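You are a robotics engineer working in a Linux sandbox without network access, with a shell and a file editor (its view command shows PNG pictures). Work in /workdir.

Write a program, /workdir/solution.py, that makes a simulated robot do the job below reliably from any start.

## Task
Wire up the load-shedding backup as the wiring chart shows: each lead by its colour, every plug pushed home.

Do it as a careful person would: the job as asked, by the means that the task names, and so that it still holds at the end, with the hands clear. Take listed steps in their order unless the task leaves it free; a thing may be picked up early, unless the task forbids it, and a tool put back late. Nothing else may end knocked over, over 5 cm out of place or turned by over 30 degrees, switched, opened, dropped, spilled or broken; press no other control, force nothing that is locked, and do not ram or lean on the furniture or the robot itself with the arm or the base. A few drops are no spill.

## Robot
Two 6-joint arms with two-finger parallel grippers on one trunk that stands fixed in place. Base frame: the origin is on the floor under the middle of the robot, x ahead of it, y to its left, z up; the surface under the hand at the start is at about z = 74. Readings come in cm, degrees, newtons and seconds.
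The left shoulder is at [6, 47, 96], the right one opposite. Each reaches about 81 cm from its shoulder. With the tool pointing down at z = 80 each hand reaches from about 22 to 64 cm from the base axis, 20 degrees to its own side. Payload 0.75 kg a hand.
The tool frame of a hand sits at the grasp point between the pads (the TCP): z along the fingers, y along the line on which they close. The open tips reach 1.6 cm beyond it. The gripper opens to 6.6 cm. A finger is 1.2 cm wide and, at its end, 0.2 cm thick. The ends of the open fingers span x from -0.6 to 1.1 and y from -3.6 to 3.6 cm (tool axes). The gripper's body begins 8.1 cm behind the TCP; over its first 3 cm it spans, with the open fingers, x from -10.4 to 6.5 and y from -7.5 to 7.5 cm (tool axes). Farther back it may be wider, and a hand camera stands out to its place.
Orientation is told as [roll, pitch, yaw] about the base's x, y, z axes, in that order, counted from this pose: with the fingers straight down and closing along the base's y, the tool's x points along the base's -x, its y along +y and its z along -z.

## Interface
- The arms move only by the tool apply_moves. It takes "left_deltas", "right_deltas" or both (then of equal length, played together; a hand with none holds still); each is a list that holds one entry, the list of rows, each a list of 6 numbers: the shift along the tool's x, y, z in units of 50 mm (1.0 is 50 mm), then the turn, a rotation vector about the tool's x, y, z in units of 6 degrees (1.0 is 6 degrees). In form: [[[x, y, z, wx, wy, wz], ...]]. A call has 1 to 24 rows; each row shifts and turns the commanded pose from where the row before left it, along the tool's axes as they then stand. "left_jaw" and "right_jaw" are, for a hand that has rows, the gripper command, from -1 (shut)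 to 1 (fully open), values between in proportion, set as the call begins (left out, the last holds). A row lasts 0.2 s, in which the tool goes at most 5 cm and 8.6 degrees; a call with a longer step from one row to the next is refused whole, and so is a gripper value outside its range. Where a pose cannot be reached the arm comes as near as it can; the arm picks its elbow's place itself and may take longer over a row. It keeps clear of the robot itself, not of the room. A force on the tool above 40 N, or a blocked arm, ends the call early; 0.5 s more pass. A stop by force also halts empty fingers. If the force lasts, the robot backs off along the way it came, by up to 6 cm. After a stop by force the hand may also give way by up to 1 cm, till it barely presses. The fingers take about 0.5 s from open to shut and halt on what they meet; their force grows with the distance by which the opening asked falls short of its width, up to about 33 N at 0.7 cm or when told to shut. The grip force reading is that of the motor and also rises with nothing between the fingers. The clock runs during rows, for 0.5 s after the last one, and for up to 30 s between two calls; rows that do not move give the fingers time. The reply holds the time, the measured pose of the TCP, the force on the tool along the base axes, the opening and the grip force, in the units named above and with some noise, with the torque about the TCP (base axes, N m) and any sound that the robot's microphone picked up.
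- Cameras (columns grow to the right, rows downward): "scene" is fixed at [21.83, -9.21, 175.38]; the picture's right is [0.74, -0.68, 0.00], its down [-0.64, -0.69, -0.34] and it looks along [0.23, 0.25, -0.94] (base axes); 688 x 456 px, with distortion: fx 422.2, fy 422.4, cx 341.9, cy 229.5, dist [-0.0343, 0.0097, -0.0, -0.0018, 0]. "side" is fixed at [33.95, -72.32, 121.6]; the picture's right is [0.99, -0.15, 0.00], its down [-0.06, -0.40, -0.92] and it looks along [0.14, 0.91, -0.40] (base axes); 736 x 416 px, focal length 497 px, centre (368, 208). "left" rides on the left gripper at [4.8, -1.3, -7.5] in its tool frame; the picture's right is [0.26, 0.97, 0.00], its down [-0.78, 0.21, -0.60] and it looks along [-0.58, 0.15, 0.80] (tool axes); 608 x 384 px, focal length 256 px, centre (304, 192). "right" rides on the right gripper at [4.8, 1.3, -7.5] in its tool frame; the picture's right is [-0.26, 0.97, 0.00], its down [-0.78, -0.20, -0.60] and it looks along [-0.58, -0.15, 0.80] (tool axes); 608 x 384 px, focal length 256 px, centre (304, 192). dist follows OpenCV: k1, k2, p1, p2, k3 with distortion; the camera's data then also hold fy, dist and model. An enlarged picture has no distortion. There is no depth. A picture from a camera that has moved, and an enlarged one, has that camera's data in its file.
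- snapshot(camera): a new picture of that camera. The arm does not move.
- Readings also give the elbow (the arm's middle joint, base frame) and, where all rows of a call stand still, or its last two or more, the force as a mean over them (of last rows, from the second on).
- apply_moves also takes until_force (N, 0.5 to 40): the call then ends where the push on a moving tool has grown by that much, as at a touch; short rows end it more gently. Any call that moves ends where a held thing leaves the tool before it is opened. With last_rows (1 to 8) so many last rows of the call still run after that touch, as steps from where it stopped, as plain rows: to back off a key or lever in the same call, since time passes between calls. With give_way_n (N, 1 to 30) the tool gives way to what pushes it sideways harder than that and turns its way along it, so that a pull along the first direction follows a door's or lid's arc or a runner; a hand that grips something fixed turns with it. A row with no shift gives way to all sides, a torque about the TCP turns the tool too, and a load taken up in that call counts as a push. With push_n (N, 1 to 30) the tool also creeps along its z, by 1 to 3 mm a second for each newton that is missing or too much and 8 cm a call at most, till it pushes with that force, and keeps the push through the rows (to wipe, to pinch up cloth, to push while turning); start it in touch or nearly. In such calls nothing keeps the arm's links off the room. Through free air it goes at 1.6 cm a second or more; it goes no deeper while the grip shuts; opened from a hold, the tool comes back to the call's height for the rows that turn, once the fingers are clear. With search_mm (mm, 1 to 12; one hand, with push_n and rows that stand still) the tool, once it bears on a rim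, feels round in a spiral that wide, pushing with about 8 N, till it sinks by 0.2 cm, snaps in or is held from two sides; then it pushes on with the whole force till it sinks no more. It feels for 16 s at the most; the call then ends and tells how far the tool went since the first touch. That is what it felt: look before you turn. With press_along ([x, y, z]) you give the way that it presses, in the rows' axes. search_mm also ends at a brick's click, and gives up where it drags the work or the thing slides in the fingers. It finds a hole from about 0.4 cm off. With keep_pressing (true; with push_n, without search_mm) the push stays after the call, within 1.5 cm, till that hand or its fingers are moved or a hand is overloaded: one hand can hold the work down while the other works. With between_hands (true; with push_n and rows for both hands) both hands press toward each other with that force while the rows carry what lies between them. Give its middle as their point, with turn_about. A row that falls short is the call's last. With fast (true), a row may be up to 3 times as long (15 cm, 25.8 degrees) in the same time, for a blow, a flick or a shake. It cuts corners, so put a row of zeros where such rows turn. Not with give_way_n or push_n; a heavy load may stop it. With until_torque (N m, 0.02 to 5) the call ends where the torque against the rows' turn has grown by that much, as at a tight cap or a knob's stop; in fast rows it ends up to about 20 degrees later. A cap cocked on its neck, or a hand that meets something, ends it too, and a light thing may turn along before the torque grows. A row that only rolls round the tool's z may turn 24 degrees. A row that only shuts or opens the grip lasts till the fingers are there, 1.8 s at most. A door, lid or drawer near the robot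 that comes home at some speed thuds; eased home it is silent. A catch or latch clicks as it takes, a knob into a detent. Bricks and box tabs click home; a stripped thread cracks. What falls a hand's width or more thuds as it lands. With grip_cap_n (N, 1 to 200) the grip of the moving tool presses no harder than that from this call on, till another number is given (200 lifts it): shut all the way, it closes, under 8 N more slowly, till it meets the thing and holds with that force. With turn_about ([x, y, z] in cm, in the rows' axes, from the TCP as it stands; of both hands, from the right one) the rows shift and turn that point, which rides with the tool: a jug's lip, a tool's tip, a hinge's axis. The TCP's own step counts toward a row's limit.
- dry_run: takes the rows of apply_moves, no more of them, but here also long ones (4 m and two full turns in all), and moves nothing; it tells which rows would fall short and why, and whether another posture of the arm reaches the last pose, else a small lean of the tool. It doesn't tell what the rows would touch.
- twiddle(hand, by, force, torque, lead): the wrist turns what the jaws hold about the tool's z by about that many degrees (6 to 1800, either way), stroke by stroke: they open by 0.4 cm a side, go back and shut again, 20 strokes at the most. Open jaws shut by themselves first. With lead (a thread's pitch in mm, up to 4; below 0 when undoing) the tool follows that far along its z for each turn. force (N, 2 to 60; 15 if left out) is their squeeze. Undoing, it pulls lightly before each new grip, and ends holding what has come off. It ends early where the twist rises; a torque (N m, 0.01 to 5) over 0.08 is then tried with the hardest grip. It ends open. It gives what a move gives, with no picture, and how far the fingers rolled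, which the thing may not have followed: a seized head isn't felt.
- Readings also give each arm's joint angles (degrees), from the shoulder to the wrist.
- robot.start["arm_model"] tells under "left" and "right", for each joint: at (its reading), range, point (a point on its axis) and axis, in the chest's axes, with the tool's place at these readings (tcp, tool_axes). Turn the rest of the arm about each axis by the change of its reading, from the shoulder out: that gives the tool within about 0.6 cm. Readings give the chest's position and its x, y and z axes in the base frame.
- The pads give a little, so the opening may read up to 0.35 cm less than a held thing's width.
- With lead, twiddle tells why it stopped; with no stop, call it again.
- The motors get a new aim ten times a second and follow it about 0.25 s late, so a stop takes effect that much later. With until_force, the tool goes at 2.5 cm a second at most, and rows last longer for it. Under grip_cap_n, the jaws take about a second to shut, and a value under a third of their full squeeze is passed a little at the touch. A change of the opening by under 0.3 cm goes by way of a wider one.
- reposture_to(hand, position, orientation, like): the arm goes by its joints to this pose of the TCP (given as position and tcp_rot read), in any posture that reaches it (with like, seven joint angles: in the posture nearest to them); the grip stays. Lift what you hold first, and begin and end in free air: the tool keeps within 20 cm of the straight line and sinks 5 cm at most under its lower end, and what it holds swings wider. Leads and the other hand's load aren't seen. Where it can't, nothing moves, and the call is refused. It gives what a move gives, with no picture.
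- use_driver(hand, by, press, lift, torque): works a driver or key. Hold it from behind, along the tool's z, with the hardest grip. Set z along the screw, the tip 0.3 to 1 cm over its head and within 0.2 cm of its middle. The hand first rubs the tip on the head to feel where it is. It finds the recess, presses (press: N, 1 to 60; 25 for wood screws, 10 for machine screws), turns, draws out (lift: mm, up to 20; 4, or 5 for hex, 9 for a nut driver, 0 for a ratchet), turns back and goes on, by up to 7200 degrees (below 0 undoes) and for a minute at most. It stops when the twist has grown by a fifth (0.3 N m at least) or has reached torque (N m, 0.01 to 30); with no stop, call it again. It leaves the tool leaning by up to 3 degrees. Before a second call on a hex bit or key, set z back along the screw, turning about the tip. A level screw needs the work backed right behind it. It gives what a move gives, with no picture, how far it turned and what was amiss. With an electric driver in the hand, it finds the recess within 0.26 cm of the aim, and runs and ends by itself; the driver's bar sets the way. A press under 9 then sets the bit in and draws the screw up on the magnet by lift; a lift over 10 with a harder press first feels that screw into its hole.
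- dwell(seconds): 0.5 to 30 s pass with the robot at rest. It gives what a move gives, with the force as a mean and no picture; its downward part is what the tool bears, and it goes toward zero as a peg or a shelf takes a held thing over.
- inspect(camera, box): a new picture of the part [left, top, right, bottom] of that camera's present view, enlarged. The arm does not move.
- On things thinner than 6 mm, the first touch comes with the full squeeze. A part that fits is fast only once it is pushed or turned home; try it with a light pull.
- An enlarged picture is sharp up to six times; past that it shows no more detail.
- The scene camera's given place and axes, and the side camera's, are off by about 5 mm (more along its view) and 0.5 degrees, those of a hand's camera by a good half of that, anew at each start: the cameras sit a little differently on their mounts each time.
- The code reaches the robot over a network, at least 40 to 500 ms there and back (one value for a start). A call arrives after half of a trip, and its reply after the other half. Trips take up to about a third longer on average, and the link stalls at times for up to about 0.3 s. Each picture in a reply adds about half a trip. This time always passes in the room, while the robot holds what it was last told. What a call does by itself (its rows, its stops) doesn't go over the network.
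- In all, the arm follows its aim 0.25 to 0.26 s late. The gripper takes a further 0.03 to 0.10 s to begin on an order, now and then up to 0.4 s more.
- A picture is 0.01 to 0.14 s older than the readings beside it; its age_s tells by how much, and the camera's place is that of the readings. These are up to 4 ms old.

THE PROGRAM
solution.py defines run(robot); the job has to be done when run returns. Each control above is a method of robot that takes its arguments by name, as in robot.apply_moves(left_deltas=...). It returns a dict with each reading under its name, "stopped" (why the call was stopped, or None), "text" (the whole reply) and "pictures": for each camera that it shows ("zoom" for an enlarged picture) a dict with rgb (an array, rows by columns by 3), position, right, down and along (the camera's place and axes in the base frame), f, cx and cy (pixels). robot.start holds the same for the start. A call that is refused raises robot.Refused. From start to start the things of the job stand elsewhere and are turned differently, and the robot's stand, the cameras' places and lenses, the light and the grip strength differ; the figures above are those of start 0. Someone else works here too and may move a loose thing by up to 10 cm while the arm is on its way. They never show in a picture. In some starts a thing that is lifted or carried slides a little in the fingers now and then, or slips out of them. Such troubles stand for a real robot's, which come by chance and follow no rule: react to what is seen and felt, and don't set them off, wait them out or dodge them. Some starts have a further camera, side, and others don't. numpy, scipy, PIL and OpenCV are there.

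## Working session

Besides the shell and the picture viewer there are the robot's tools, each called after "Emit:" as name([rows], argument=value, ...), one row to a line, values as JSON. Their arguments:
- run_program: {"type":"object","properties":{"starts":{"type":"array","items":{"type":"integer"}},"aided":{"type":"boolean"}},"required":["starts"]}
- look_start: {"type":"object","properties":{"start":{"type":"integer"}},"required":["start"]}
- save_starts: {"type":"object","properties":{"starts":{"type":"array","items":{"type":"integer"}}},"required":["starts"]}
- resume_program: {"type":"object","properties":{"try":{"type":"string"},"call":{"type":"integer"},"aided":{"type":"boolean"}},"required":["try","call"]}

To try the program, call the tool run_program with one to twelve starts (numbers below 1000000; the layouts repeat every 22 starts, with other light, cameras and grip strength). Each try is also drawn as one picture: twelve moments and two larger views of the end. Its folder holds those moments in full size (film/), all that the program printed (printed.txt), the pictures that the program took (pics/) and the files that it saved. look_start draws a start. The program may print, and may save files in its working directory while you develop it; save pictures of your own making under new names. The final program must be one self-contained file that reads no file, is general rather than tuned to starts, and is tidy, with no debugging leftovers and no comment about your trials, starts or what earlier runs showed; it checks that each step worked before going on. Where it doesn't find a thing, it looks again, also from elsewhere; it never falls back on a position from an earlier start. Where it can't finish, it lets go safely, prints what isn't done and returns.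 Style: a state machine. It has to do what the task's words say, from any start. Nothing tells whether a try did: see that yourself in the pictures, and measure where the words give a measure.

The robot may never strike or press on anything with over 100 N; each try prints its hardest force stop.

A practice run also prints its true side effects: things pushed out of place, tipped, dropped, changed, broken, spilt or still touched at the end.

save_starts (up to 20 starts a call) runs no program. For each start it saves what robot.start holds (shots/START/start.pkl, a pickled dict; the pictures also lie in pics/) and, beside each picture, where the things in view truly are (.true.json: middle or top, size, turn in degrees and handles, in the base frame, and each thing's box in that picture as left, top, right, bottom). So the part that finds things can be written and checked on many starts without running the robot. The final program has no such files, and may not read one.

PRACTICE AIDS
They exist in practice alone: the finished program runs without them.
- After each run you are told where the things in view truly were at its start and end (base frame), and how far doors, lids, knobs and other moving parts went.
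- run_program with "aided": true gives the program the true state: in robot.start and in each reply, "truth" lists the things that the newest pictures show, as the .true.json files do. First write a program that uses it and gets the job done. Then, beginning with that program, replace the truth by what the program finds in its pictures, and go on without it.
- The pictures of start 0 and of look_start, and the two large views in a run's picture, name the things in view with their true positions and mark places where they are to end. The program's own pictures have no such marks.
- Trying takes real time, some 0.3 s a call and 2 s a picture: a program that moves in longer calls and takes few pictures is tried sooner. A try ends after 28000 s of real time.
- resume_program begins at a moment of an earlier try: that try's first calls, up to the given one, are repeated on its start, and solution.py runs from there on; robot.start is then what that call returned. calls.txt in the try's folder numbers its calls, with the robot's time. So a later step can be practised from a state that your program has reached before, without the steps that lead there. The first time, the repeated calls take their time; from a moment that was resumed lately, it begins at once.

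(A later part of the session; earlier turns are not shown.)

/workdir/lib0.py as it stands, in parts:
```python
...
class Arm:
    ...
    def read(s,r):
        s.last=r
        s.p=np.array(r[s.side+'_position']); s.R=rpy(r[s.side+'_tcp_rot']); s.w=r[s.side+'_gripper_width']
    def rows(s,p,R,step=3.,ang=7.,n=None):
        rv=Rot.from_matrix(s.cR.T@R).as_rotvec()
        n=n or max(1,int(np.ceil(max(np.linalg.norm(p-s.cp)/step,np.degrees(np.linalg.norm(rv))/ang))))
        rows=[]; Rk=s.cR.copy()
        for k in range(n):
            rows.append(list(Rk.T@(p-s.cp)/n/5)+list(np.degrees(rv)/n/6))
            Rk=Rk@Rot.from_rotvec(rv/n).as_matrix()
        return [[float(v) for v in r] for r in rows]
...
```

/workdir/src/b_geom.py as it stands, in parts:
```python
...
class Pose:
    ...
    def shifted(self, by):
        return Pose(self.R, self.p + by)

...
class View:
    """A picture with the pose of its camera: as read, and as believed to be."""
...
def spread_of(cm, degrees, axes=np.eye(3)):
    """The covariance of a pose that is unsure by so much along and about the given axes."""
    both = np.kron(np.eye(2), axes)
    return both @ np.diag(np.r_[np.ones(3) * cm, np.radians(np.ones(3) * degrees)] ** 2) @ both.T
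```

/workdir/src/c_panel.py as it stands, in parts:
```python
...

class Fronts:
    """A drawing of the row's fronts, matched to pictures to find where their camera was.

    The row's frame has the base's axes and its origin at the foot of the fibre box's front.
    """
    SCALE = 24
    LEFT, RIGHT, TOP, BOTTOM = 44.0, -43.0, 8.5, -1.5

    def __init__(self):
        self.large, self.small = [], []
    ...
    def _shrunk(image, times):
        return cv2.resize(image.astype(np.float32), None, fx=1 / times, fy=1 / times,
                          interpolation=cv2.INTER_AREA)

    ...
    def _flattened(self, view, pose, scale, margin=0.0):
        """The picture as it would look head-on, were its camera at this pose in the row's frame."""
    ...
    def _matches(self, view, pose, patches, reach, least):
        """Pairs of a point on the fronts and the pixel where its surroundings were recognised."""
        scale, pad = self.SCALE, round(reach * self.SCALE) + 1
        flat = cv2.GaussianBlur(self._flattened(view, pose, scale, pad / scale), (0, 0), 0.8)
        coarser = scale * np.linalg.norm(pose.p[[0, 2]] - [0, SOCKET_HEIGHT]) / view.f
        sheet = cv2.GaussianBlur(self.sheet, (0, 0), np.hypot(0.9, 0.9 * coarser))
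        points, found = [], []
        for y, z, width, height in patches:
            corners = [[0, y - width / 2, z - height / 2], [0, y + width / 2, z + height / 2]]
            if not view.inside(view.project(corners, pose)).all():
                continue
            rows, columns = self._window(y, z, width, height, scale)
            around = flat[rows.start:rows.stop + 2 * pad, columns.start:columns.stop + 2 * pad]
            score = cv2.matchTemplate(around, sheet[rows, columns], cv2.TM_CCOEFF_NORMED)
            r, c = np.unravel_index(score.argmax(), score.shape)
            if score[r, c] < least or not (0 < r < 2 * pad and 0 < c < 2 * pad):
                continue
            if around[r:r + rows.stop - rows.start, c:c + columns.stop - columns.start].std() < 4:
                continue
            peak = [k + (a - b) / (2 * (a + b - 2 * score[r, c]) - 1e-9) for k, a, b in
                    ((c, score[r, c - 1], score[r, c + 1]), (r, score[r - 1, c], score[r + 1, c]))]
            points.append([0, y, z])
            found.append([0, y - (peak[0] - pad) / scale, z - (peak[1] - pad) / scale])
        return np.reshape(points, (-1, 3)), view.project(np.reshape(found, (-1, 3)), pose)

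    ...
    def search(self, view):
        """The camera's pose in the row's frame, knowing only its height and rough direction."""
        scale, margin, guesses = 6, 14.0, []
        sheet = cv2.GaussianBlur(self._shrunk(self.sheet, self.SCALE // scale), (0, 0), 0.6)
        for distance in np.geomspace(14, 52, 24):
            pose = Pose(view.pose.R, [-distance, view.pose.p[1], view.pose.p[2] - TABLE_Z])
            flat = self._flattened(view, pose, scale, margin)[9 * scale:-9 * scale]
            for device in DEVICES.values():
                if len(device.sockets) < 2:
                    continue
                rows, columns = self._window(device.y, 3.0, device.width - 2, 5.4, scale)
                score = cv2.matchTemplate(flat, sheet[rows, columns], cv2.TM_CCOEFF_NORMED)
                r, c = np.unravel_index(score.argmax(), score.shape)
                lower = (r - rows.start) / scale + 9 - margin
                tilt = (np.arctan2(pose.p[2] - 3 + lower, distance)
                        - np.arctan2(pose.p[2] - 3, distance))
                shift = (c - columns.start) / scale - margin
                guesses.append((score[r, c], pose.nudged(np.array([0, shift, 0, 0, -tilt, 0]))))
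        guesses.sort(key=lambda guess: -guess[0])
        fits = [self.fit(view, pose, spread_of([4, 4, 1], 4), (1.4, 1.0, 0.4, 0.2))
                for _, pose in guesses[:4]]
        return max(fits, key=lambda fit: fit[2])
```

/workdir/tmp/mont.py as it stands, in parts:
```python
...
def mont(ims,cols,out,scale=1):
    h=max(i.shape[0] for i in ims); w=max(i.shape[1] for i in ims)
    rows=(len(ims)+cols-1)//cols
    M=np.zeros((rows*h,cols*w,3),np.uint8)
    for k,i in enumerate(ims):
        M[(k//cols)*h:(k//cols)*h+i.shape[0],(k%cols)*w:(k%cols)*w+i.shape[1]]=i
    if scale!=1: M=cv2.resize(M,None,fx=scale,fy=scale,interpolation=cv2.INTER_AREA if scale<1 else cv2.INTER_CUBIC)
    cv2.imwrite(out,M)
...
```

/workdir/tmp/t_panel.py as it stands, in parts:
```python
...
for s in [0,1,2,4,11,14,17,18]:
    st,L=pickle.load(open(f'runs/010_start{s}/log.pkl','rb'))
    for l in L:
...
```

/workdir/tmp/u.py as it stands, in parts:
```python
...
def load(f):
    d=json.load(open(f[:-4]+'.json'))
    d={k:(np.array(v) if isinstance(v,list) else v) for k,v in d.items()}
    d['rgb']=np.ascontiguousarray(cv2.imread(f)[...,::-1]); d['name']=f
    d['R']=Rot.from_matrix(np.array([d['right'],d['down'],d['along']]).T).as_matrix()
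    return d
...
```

```bash
cd /workdir && cat lib0.py && cat kin.py && cat solution.py && cat tmp/u.py tmp/mont.py
```

```text
import numpy as np, json, pickle, os
from scipy.spatial.transform import Rotation as Rot
R0=np.diag([-1.,1,-1])
def rpy(a): return Rot.from_euler('xyz',a,degrees=True).as_matrix()@R0
def to_rpy(R): return Rot.from_matrix(R@R0).as_euler('xyz',degrees=True)
class Arm:
    def __init__(s,robot,side):
        s.r=robot; s.side=side; s.read(robot.start); s.cp=s.p.copy(); s.cR=s.R.copy()
    def read(s,r):
        s.last=r
        s.p=np.array(r[s.side+'_position']); s.R=rpy(r[s.side+'_tcp_rot']); s.w=r[s.side+'_gripper_width']
    def rows(s,p,R,step=3.,ang=7.,n=None):
        rv=Rot.from_matrix(s.cR.T@R).as_rotvec()
        n=n or max(1,int(np.ceil(max(np.linalg.norm(p-s.cp)/step,np.degrees(np.linalg.norm(rv))/ang))))
        rows=[]; Rk=s.cR.copy()
        for k in range(n):
            rows.append(list(Rk.T@(p-s.cp)/n/5)+list(np.degrees(rv)/n/6))
            Rk=Rk@Rot.from_rotvec(rv/n).as_matrix()
        return [[float(v) for v in r] for r in rows]
    def go(s,p,R=None,jaw=None,step=3.,ang=7.,hold=0,n=None,**kw):
        p=np.array(p,float); R=s.cR if R is None else R
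        rows=s.rows(p,R,step,ang,n)+[[0.]*6]*hold
        while rows:
            a={s.side+'_deltas':[rows[:24]]}; rows=rows[24:]
            if jaw is not None: a[s.side+'_jaw']=jaw
            r=s.r.apply_moves(**a,**kw); s.read(r)
            if r['stopped']: print('STOP',r['stopped']); break
        s.cp=p; s.cR=R
        return r
    def show(s,tag=''):
        r=s.last
        print(tag,s.side,'t',r['time_s'],'p',s.p,'err',(s.p-s.cp).round(2),'rot',r[s.side+'_tcp_rot'],'rerr',np.degrees(Rot.from_matrix(s.R@s.cR.T).as_rotvec()).round(1),'F',r[s.side+'_contact_force'],'w',s.w,'g',r[s.side+'_grasp_force'])
    def extra(s):
        for l in s.last['text'].split('\n'):
            if not l.startswith(('left_','right_','chest','time_s')): print('   >',l)
    def settle(s,p,R,tol=0.15,n=4,**kw):
        p=np.array(p,float)
        s.go(p+[0,0,0.5],R,**kw)
        for i in range(n):
            e=p-s.p
            if np.linalg.norm(e)<tol: break
            s.go(s.cp+e,R)
def project(pic,P):
    Q=(np.asarray(P,float)-pic['position'])@np.array([pic['right'],pic['down'],pic['along']]).T
    return Q[...,:2]/Q[...,2:]*pic['f']+[pic['cx'],pic['cy']]
def zoom(robot,cam,uv,k):
    w,h=608/k,384/k
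    l=float(np.clip(uv[0]-w/2,0,608-w)); t=float(np.clip(uv[1]-h/2,0,384-h))
    return robot.inspect(camera=cam,box=[l,t,l+w,t+h])['pictures']['zoom']
def cam_of(A):
    sg=1 if A.side=='right' else -1
    pos=A.p+A.R@np.array([4.8,1.3*sg,-7.5])
    return dict(position=pos,right=A.R@np.array([-.26*sg,.966,0]),down=A.R@np.array([-.776,-.205*sg,-.597]),along=A.R@np.array([-.577,-.154*sg,.802]),f=255.9,cx=304,cy=192)
import numpy as np
from scipy.spatial.transform import Rotation as Rot
IDX=[0,1,3,4,5,6]
class Kin:
    def __init__(s,start,side):
        m=start['arm_model'][side]
        s.at=np.radians(m['at'])[IDX]; s.pt=np.array(m['point'])[IDX]+start['chest position']; s.ax=np.array(m['axis'])[IDX]
        s.ax/=np.linalg.norm(s.ax,axis=1)[:,None]
        s.p0=np.array(m['tcp'])+start['chest position']; s.R0=Rot.from_matrix(np.array(m['tool_axes']).T).as_matrix()
    def fk(s,q):
        R=np.eye(3); t=np.zeros(3); ax=[];pt=[]
        for a,c,d in zip(s.ax,s.pt,q-s.at):
            ax.append(R@a); pt.append(R@c+t)
            Q=Rot.from_rotvec(a*d).as_matrix(); t=R@(c-Q@c)+t; R=R@Q
        p=R@s.p0+t; ax=np.array(ax)
        return p,R@s.R0,np.vstack([np.cross(ax,p-np.array(pt)).T,ax.T])
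    def ik(s,p,R,q):
        q=np.array(q,float)
        for i in range(30):
            pp,RR,J=s.fk(q); e=np.r_[p-pp,Rot.from_matrix(R@RR.T).as_rotvec()]
            if np.abs(e).max()<1e-6: break
            d=np.linalg.solve(J,e); q+=d/max(1,np.abs(d).max()/.3)
        return q
import sys,os
sys.path.insert(0,'/workdir')
from lib0 import *
from kin import *
def run(robot):
    log=[]
    plugs=[t for t in robot.start['truth'] if 'plug' in t['name']]
    H={s:Arm(robot,s) for s in ['left','right']}
    def shoot(A,tag,pt=None,k=None,**kw):
        z=robot.snapshot(camera=A.side)['pictures'][A.side] if pt is None else zoom(robot,A.side,project(cam_of(A),pt),k)
        log.append(dict(side=A.side,tag=tag,p=A.p,R=A.R,q=A.last[A.side+'_joint angles'],pic=z,w=A.w,**kw))
    for side,sg in [('left',1),('right',-1)]:
        H[side].go([32,30*sg,100],rpy([0,-15,0]))
    for side,sg in [('left',1),('right',-1)]:
        A=H[side]
        A.go([32,20*sg,96],rpy([0,-12,0])); shoot(A,'near')
        A.go([34,20*sg,92],rpy([0,-45,0])); shoot(A,'far')
        shoot(A,'row',[55,8*sg+2,78],2); shoot(A,'row',[55,30*sg+2,78],2)
        mine=[t for t in plugs if t['centre'][1]*sg>4]
        rng=np.random.default_rng(int(abs(A.p[0])*1000))
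        for i in rng.permutation(len(mine))[:3]:
            t=mine[i]; c=np.array(t['centre']); R=rpy([0,-28,t['yaw']+90])
            A.go(c+[0,0,12]-R[:,2]*1.0,R,jaw=0.0)
            A.go(c+[0,0,4.5]-R[:,2]*1.0,R); shoot(A,'hover',c,2.5,truth=t)
            A.go(c+[0,0,12]-R[:,2]*1.0,R)
        A.go([32,30*sg,100],rpy([0,-15,0]),jaw=1)
    pickle.dump((robot.start,log),open('log.pkl','wb'))
import json,cv2,numpy as np,glob,pickle,sys
from scipy.spatial.transform import Rotation as Rot
from scipy.optimize import least_squares
sys.path.insert(0,'/workdir/tmp')
from mont import mont
def load(f):
    d=json.load(open(f[:-4]+'.json'))
    d={k:(np.array(v) if isinstance(v,list) else v) for k,v in d.items()}
    d['rgb']=np.ascontiguousarray(cv2.imread(f)[...,::-1]); d['name']=f
    d['R']=Rot.from_matrix(np.array([d['right'],d['down'],d['along']]).T).as_matrix()
    return d
def proj(d,P,R=None,t=None):
    R=d['R'] if R is None else R; t=d['position'] if t is None else t
    Q=(np.asarray(P,float)-t)@R
    return Q[...,:2]/Q[...,2:]*d['f']+[d['cx'],d['cy']]
def rect(d,x,y0,y1,z0,z1,s,R=None,t=None):
    ys=np.arange(y1,y0,-1/s); zs=np.arange(z1,z0,-1/s)
    Z,Y=np.meshgrid(zs,ys,indexing='ij')
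    uv=proj(d,np.stack([np.full_like(Y,x),Y,Z],-1),R,t).astype('f4')-0.5
    return cv2.remap(d['rgb'],uv[...,0],uv[...,1],cv2.INTER_LINEAR)
import sys,cv2,numpy as np
def mont(ims,cols,out,scale=1):
    h=max(i.shape[0] for i in ims); w=max(i.shape[1] for i in ims)
    rows=(len(ims)+cols-1)//cols
    M=np.zeros((rows*h,cols*w,3),np.uint8)
    for k,i in enumerate(ims):
        M[(k//cols)*h:(k//cols)*h+i.shape[0],(k%cols)*w:(k%cols)*w+i.shape[1]]=i
    if scale!=1: M=cv2.resize(M,None,fx=scale,fy=scale,interpolation=cv2.INTER_AREA if scale<1 else cv2.INTER_CUBIC)
    cv2.imwrite(out,M)
if __name__=='__main__':
    out=sys.argv[1]; cols=int(sys.argv[2]); sc=float(sys.argv[3])
    ims=[]
    for f in sys.argv[4:]:
        i=cv2.imread(f); cv2.putText(i,f[-34:],(3,14),0,0.45,(255,0,255),1); ims.append(i)
    mont(ims,cols,out,sc)
```

```bash
cd /workdir && cat > tmp/t_dbg.py <<'E'
import sys,time; sys.path.insert(0,'tmp')
from u import *
exec(''.join(open(f).read() for f in sorted(glob.glob('src/[a-c]_*.py'))))
np.set_printoptions(suppress=True,linewidth=200,precision=2,floatmode='fixed',sign=' ')
F=Fronts()
st,L=pickle.load(open(f'runs/010_start0/log.pkl','rb'))
ims=[]
for l in L:
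    if l['tag'] in('far','row') and l['side']=='right':
        v=View(l['pic'])
        pose=v.read.shifted(-np.array([59.3,9,74]))
        fl=F._flattened(v,pose,12,0)
        ims.append(cv2.cvtColor(fl.astype('u1'),cv2.COLOR_GRAY2BGR))
        print(F.fit(v,pose,spread_of([4,4,1],4),(1.4,1.0,0.4,0.2))[2])
        cv2.imwrite(f'tmp/d_{len(ims)}.png',v.rgb[...,::-1])
ims.append(cv2.cvtColor(F._shrunk(F.sheet,2).astype('u1'),cv2.COLOR_GRAY2BGR))
mont(ims,1,'tmp/o.png')
E
python3 tmp/t_dbg.py
```

```text
53
60
37
```

View /workdir/tmp/o.png

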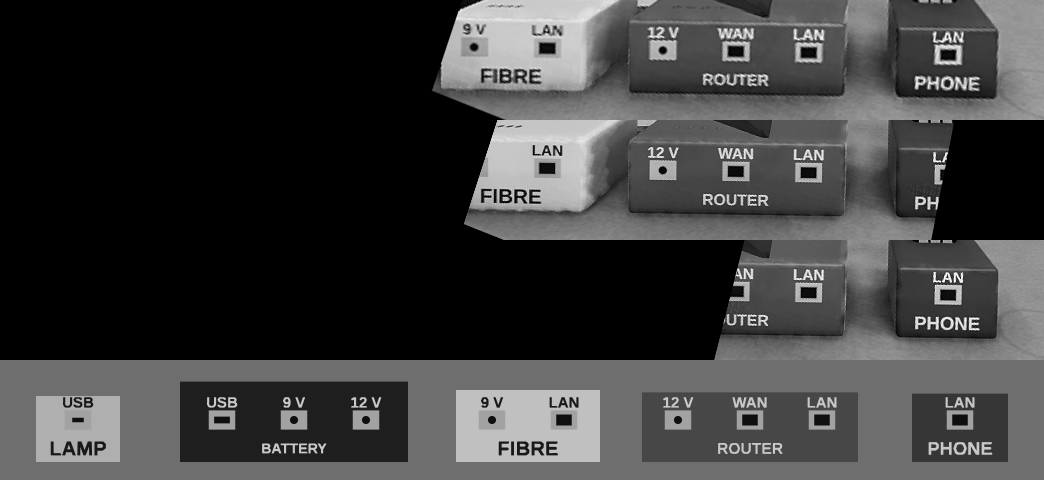

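View /workdir/tmp/d_1.png

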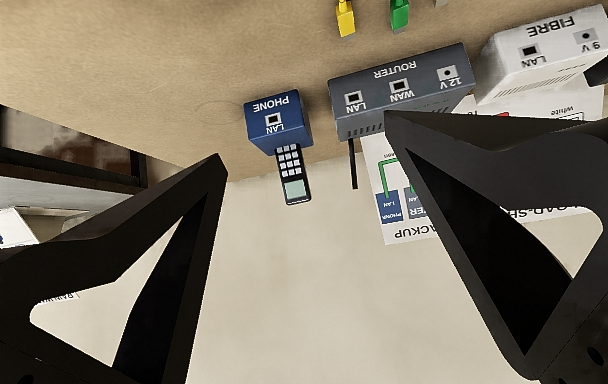

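```bash
cd /workdir && python3 - <<'E'
s=open('src/c_panel.py').read()
s=s.replace('''class Fronts:
''','''def likeness(image, patch, floor):
    """The patch's correlation at each place of the image; areas flatter than floor count less."""
    patch = patch - patch.mean()
    image = image - image.mean()
    ones = np.ones_like(patch)
    total, squares = (cv2.matchTemplate(part, ones, cv2.TM_CCORR) for part in (image, image ** 2))
    energy = np.maximum(squares - total ** 2 / patch.size, patch.size * floor ** 2)
    return cv2.matchTemplate(image, patch, cv2.TM_CCORR) / np.sqrt(energy * (patch ** 2).sum())


class Fronts:
''',1)
s=s.replace('''score = cv2.matchTemplate(around, sheet[rows, columns], cv2.TM_CCOEFF_NORMED)''','''score = likeness(around, sheet[rows, columns], 4)''')
s=s.replace('''            if around[r:r + rows.stop - rows.start, c:c + columns.stop - columns.start].std() < 4:
                continue
''','')
s=s.replace('''score = cv2.matchTemplate(flat, sheet[rows, columns], cv2.TM_CCOEFF_NORMED)''','''score = likeness(flat, sheet[rows, columns], 12)''')
open('src/c_panel.py','w').write(s)
E
python3 tmp/t_panel.py
```

```text
0 l far 86 row [ 59.37   8.41  74.86] rot [ 0.92  2.26 -0.09] 1.6s
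0 l row 52 row [ 59.48   8.37  75.08] rot [ 0.85  1.80 -0.13] 1.2s
0 l row 44 row [ 59.39   8.43  74.95] rot [ 0.92  2.09 -0.02] 1.2s
0 r far 53 row [ 58.71   9.76  74.33] rot [-1.00  0.89 -0.11] 1.2s
0 r row 60 row [ 58.75   9.75  74.35] rot [-1.02  0.81 -0.14] 1.0s
0 r row 9 row [58.75 -7.27 74.26] rot [-0.39  0.85  0.67] 1.0s
1 l far 42 row [ 54.44 -11.43  74.64] rot [-3.23  1.79  4.34] 0.9s
1 l row 48 row [ 54.41 -11.42  74.61] rot [-3.22  1.86  4.34] 0.7s
1 l row 24 row [ 54.33 -11.13  74.60] rot [-2.91  1.93  4.93] 1.0s
1 r far 80 row [53.07 -9.95 74.47] rot [-0.22  0.75 -1.82] 1.2s
1 r row 39 row [53.14 -9.95 74.59] rot [-0.19  0.41 -1.74] 0.8s
1 r row 69 row [53.07 -9.96 74.51] rot [-0.28  0.60 -1.81] 1.1s
2 l far 55 row [53.78 -2.01 74.98] rot [-0.63  1.67  4.29] 1.2s
2 l row 42 row [53.77 -2.02 74.95] rot [-0.59  1.78  4.23] 1.0s
2 l row 40 row [53.73 -2.10 74.82] rot [-0.65  2.08  4.06] 0.9s
2 r far 67 row [54.22 -0.16 74.62] rot [ 0.14  1.92 -2.61] 1.0s
2 r row 55 row [54.25 -0.13 74.71] rot [ 0.14  1.65 -2.49] 0.8s
2 r row 55 row [54.22 -0.21 74.67] rot [ 0.05  1.75 -2.64] 1.1s
4 l far 62 row [54.12 -0.76 74.15] rot [ 0.07 -0.34  0.13] 1.2s
4 l row 55 row [54.13 -0.76 74.15] rot [ 0.06 -0.36  0.12] 1.1s
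4 l row 43 row [54.07 -0.81 74.04] rot [-0.00 -0.07  0.02] 1.0s
4 r far 72 row [55.06 -0.06 74.91] rot [ 2.78  3.65 -3.95] 1.3s
4 r row 61 row [55.12 -0.01 75.07] rot [ 2.83  3.27 -3.86] 1.1s
4 r row 55 row [55.08 -0.10 75.00] rot [ 2.73  3.44 -4.04] 1.1s
11 l far 71 row [ 54.50   5.27  74.26] rot [-0.41 -2.96 -1.63] 1.3s
11 l row 45 row [ 54.45   5.27  74.27] rot [-0.47 -2.91 -1.73] 1.1s
11 l row 47 row [ 54.41   5.34  74.19] rot [-0.40 -2.71 -1.63] 1.1s
11 r far 62 row [ 53.79   4.88  74.16] rot [ 0.53 -0.43 -2.88] 1.3s
11 r row 50 row [ 53.79   4.90  74.21] rot [ 0.54 -0.64 -2.73] 1.0s
11 r row 47 row [ 53.79   4.84  74.19] rot [ 0.46 -0.62 -2.78] 1.1s
14 l far 46 row [48.81 -1.63 74.35] rot [ 0.75 -0.12  0.40] 1.1s
14 l row 35 row [48.85 -1.64 74.37] rot [ 0.75 -0.27  0.36] 1.0s
14 l row 37 row [48.76 -1.64 74.30] rot [ 0.73  0.04  0.37] 1.0s
14 r far 61 row [49.21 -1.71 73.95] rot [-0.20 -2.23  1.67] 1.1s
14 r row 31 row [49.23 -1.70 73.97] rot [-0.20 -2.33  1.73] 0.9s
14 r row 55 row [49.20 -1.73 73.94] rot [-0.24 -2.23  1.65] 1.1s
17 l far 50 row [ 52.59 -11.01  74.22] rot [ 3.71 -1.73 -3.13] 1.2s
17 l row 44 row [ 52.51 -11.04  74.17] rot [ 3.67 -1.64 -3.24] 1.0s
17 l row 3 row [ 53.03  44.32  74.48] rot [-3.61  6.60  3.16] 1.1s
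17 r far 85 row [ 55.40 -11.08  74.41] rot [ 3.19  1.45 -2.87] 1.3s
17 r row 38 row [ 55.47 -11.06  74.54] rot [ 3.21  1.08 -2.78] 1.0s
17 r row 71 row [ 55.40 -11.11  74.47] rot [ 3.15  1.28 -2.87] 1.2s
18 l far 67 row [ 49.67   9.29  74.64] rot [-3.34  1.74  2.02] 1.1s
18 l row 30 row [ 49.75   9.30  74.75] rot [-3.39  1.12  1.94] 0.8s
18 l row 50 row [ 49.61   9.32  74.64] rot [-3.35  1.53  1.96] 1.0s
18 r far 64 row [ 50.19   8.46  75.09] rot [ 1.74  2.44  1.88] 1.1s
18 r row 48 row [ 50.22   8.47  75.14] rot [ 1.67  2.23  1.97] 0.8s
18 r row 42 row [ 50.21   8.44  75.14] rot [ 1.56  2.12  2.03] 0.8s
```

```bash
cd /workdir && cat > tmp/t_h.py <<'E'
import sys,time; sys.path.insert(0,'tmp')
from u import *
ims={}
for s in [0,1,2,4,11,14,17,18]:
    st,L=pickle.load(open(f'runs/010_start{s}/log.pkl','rb'))
    for i,l in enumerate(L):
        if l['tag']=='hover':
            im=np.ascontiguousarray(l['pic']['rgb'][...,::-1]); t=l['truth']
            cv2.putText(im,f"{s}/{i} {t['name']}",(3,14),0,0.5,(255,0,255),1)
            ims.setdefault(tuple(t['size']),[]).append(im)
print({k:len(v) for k,v in ims.items()}); print(t)
mont([v[j] for v in ims.values() for j in (0,1)],2,'tmp/o.png')
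E
python3 tmp/t_h.py
```

```text
{(1.2, 1.2, 4.6): 15, (1.7, 1.0, 4.6): 6, (1.5, 1.3, 5.0): 23, (1.4, 0.9, 4.4): 4}
{'name': 'yellow plug', 'centre': [44.0, -28.7, 74.6], 'size': [1.5, 1.3, 5.0], 'yaw': -52.0, 'tilt': 90, 'foot_top_z': [74.0, 75.3]}
```

View /workdir/tmp/o.png

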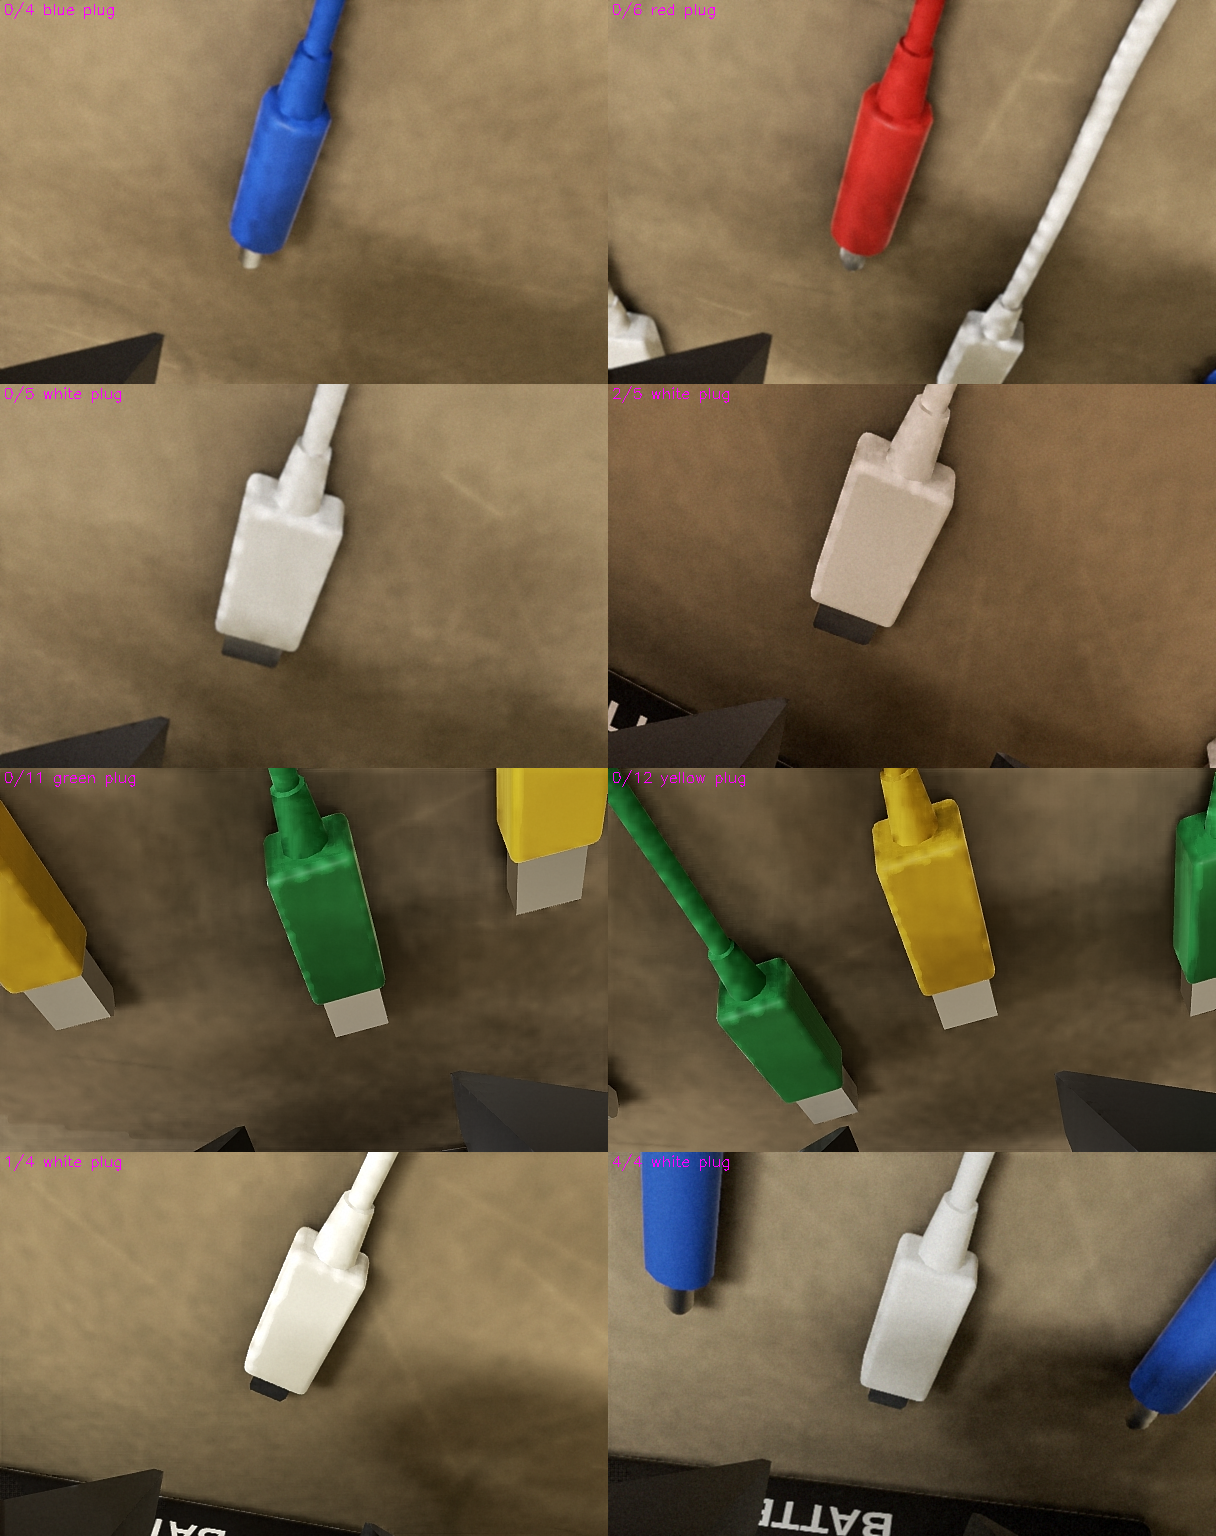

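```bash
cd /workdir && ls runs/006_start0/pics | grep png | tr '\n' ' '; python3 tmp/mont.py tmp/o.png 2 1 runs/006_start0/pics/015*.png runs/006_start0/pics/016*.png runs/006_start0/pics/034*.png runs/006_start0/pics/035*.png; cat runs/006_start0/calls.txt | cut -c1-150 | head -40
```

```text
000_left.png 000_right.png 000_scene.png 000_side.png 015_right.png 016_zoom.png 017_zoom.png 034_left.png 035_zoom.png 037_zoom.png 1 2.3 s apply_moves
2 3.4 s apply_moves
3 4.4 s apply_moves
4 5.5 s apply_moves
5 6.5 s apply_moves
6 7.6 s apply_moves
7 8.7 s apply_moves
8 9.7 s apply_moves
9 11.0 s apply_moves
10 12.1 s apply_moves
11 13.5 s apply_moves
12 14.6 s apply_moves
13 14.9 s snapshot
14 15.4 s inspect
15 15.9 s inspect
16 17.5 s dwell
17 18.5 s apply_moves
18 20.8 s apply_moves
19 23.6 s apply_moves
20 24.7 s apply_moves
21 25.7 s apply_moves
22 26.8 s apply_moves
23 27.8 s apply_moves
24 29.1 s apply_moves
25 30.1 s apply_moves
26 31.6 s apply_moves
27 32.7 s apply_moves
28 33.7 s apply_moves
29 34.0 s snapshot
30 34.5 s inspect
31 35.1 s inspect
32 36.6 s dwell
```

View /workdir/tmp/o.png

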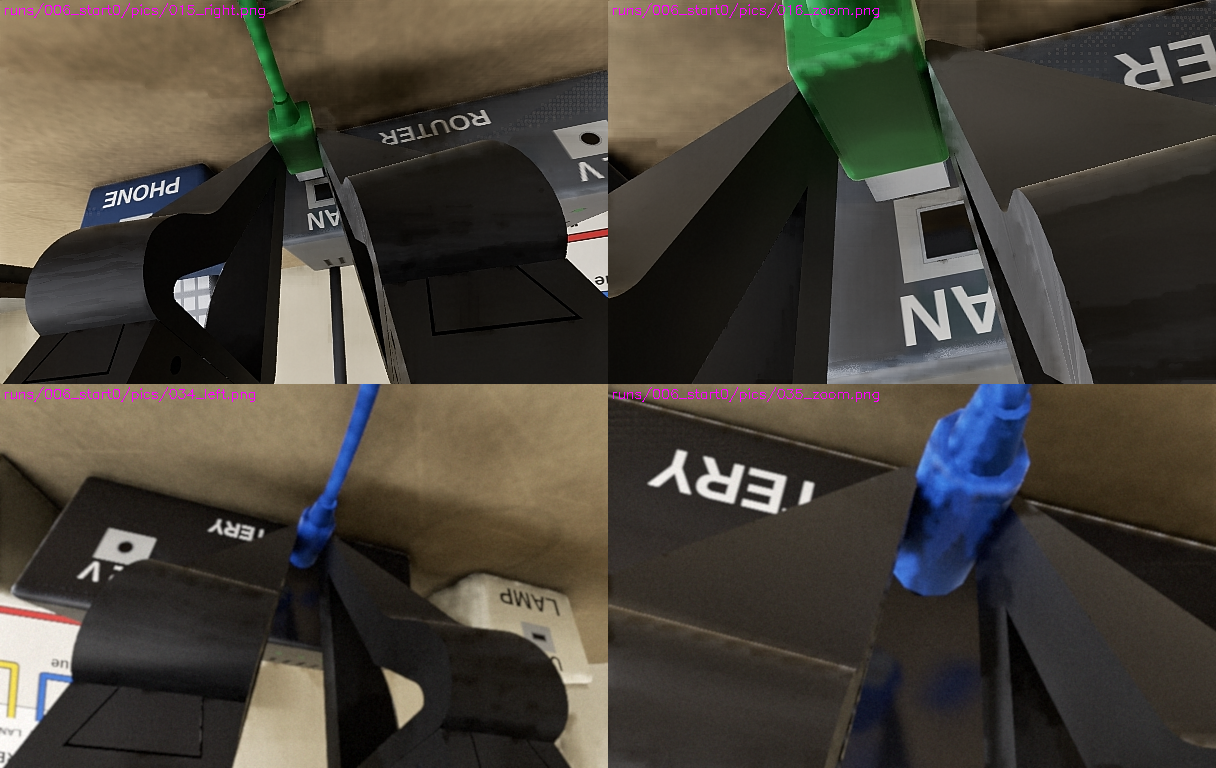

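```bash
cd /workdir && cat > tmp/t_h.py <<'E'
import sys,time; sys.path.insert(0,'tmp')
from u import *
ims=[]
for s in [1,2,14,18]:
    st,L=pickle.load(open(f'runs/010_start{s}/log.pkl','rb'))
    ims.append(cv2.resize(st['pictures']['scene']['rgb'][...,::-1],(608,384)))
    for i,l in enumerate(L):
        if l['tag']=='near':
            ims.append(np.ascontiguousarray(l['pic']['rgb'][...,::-1]))
mont(ims,3,'tmp/o.png',0.9)
E
python3 tmp/t_h.py
```

```text
(no output)
```

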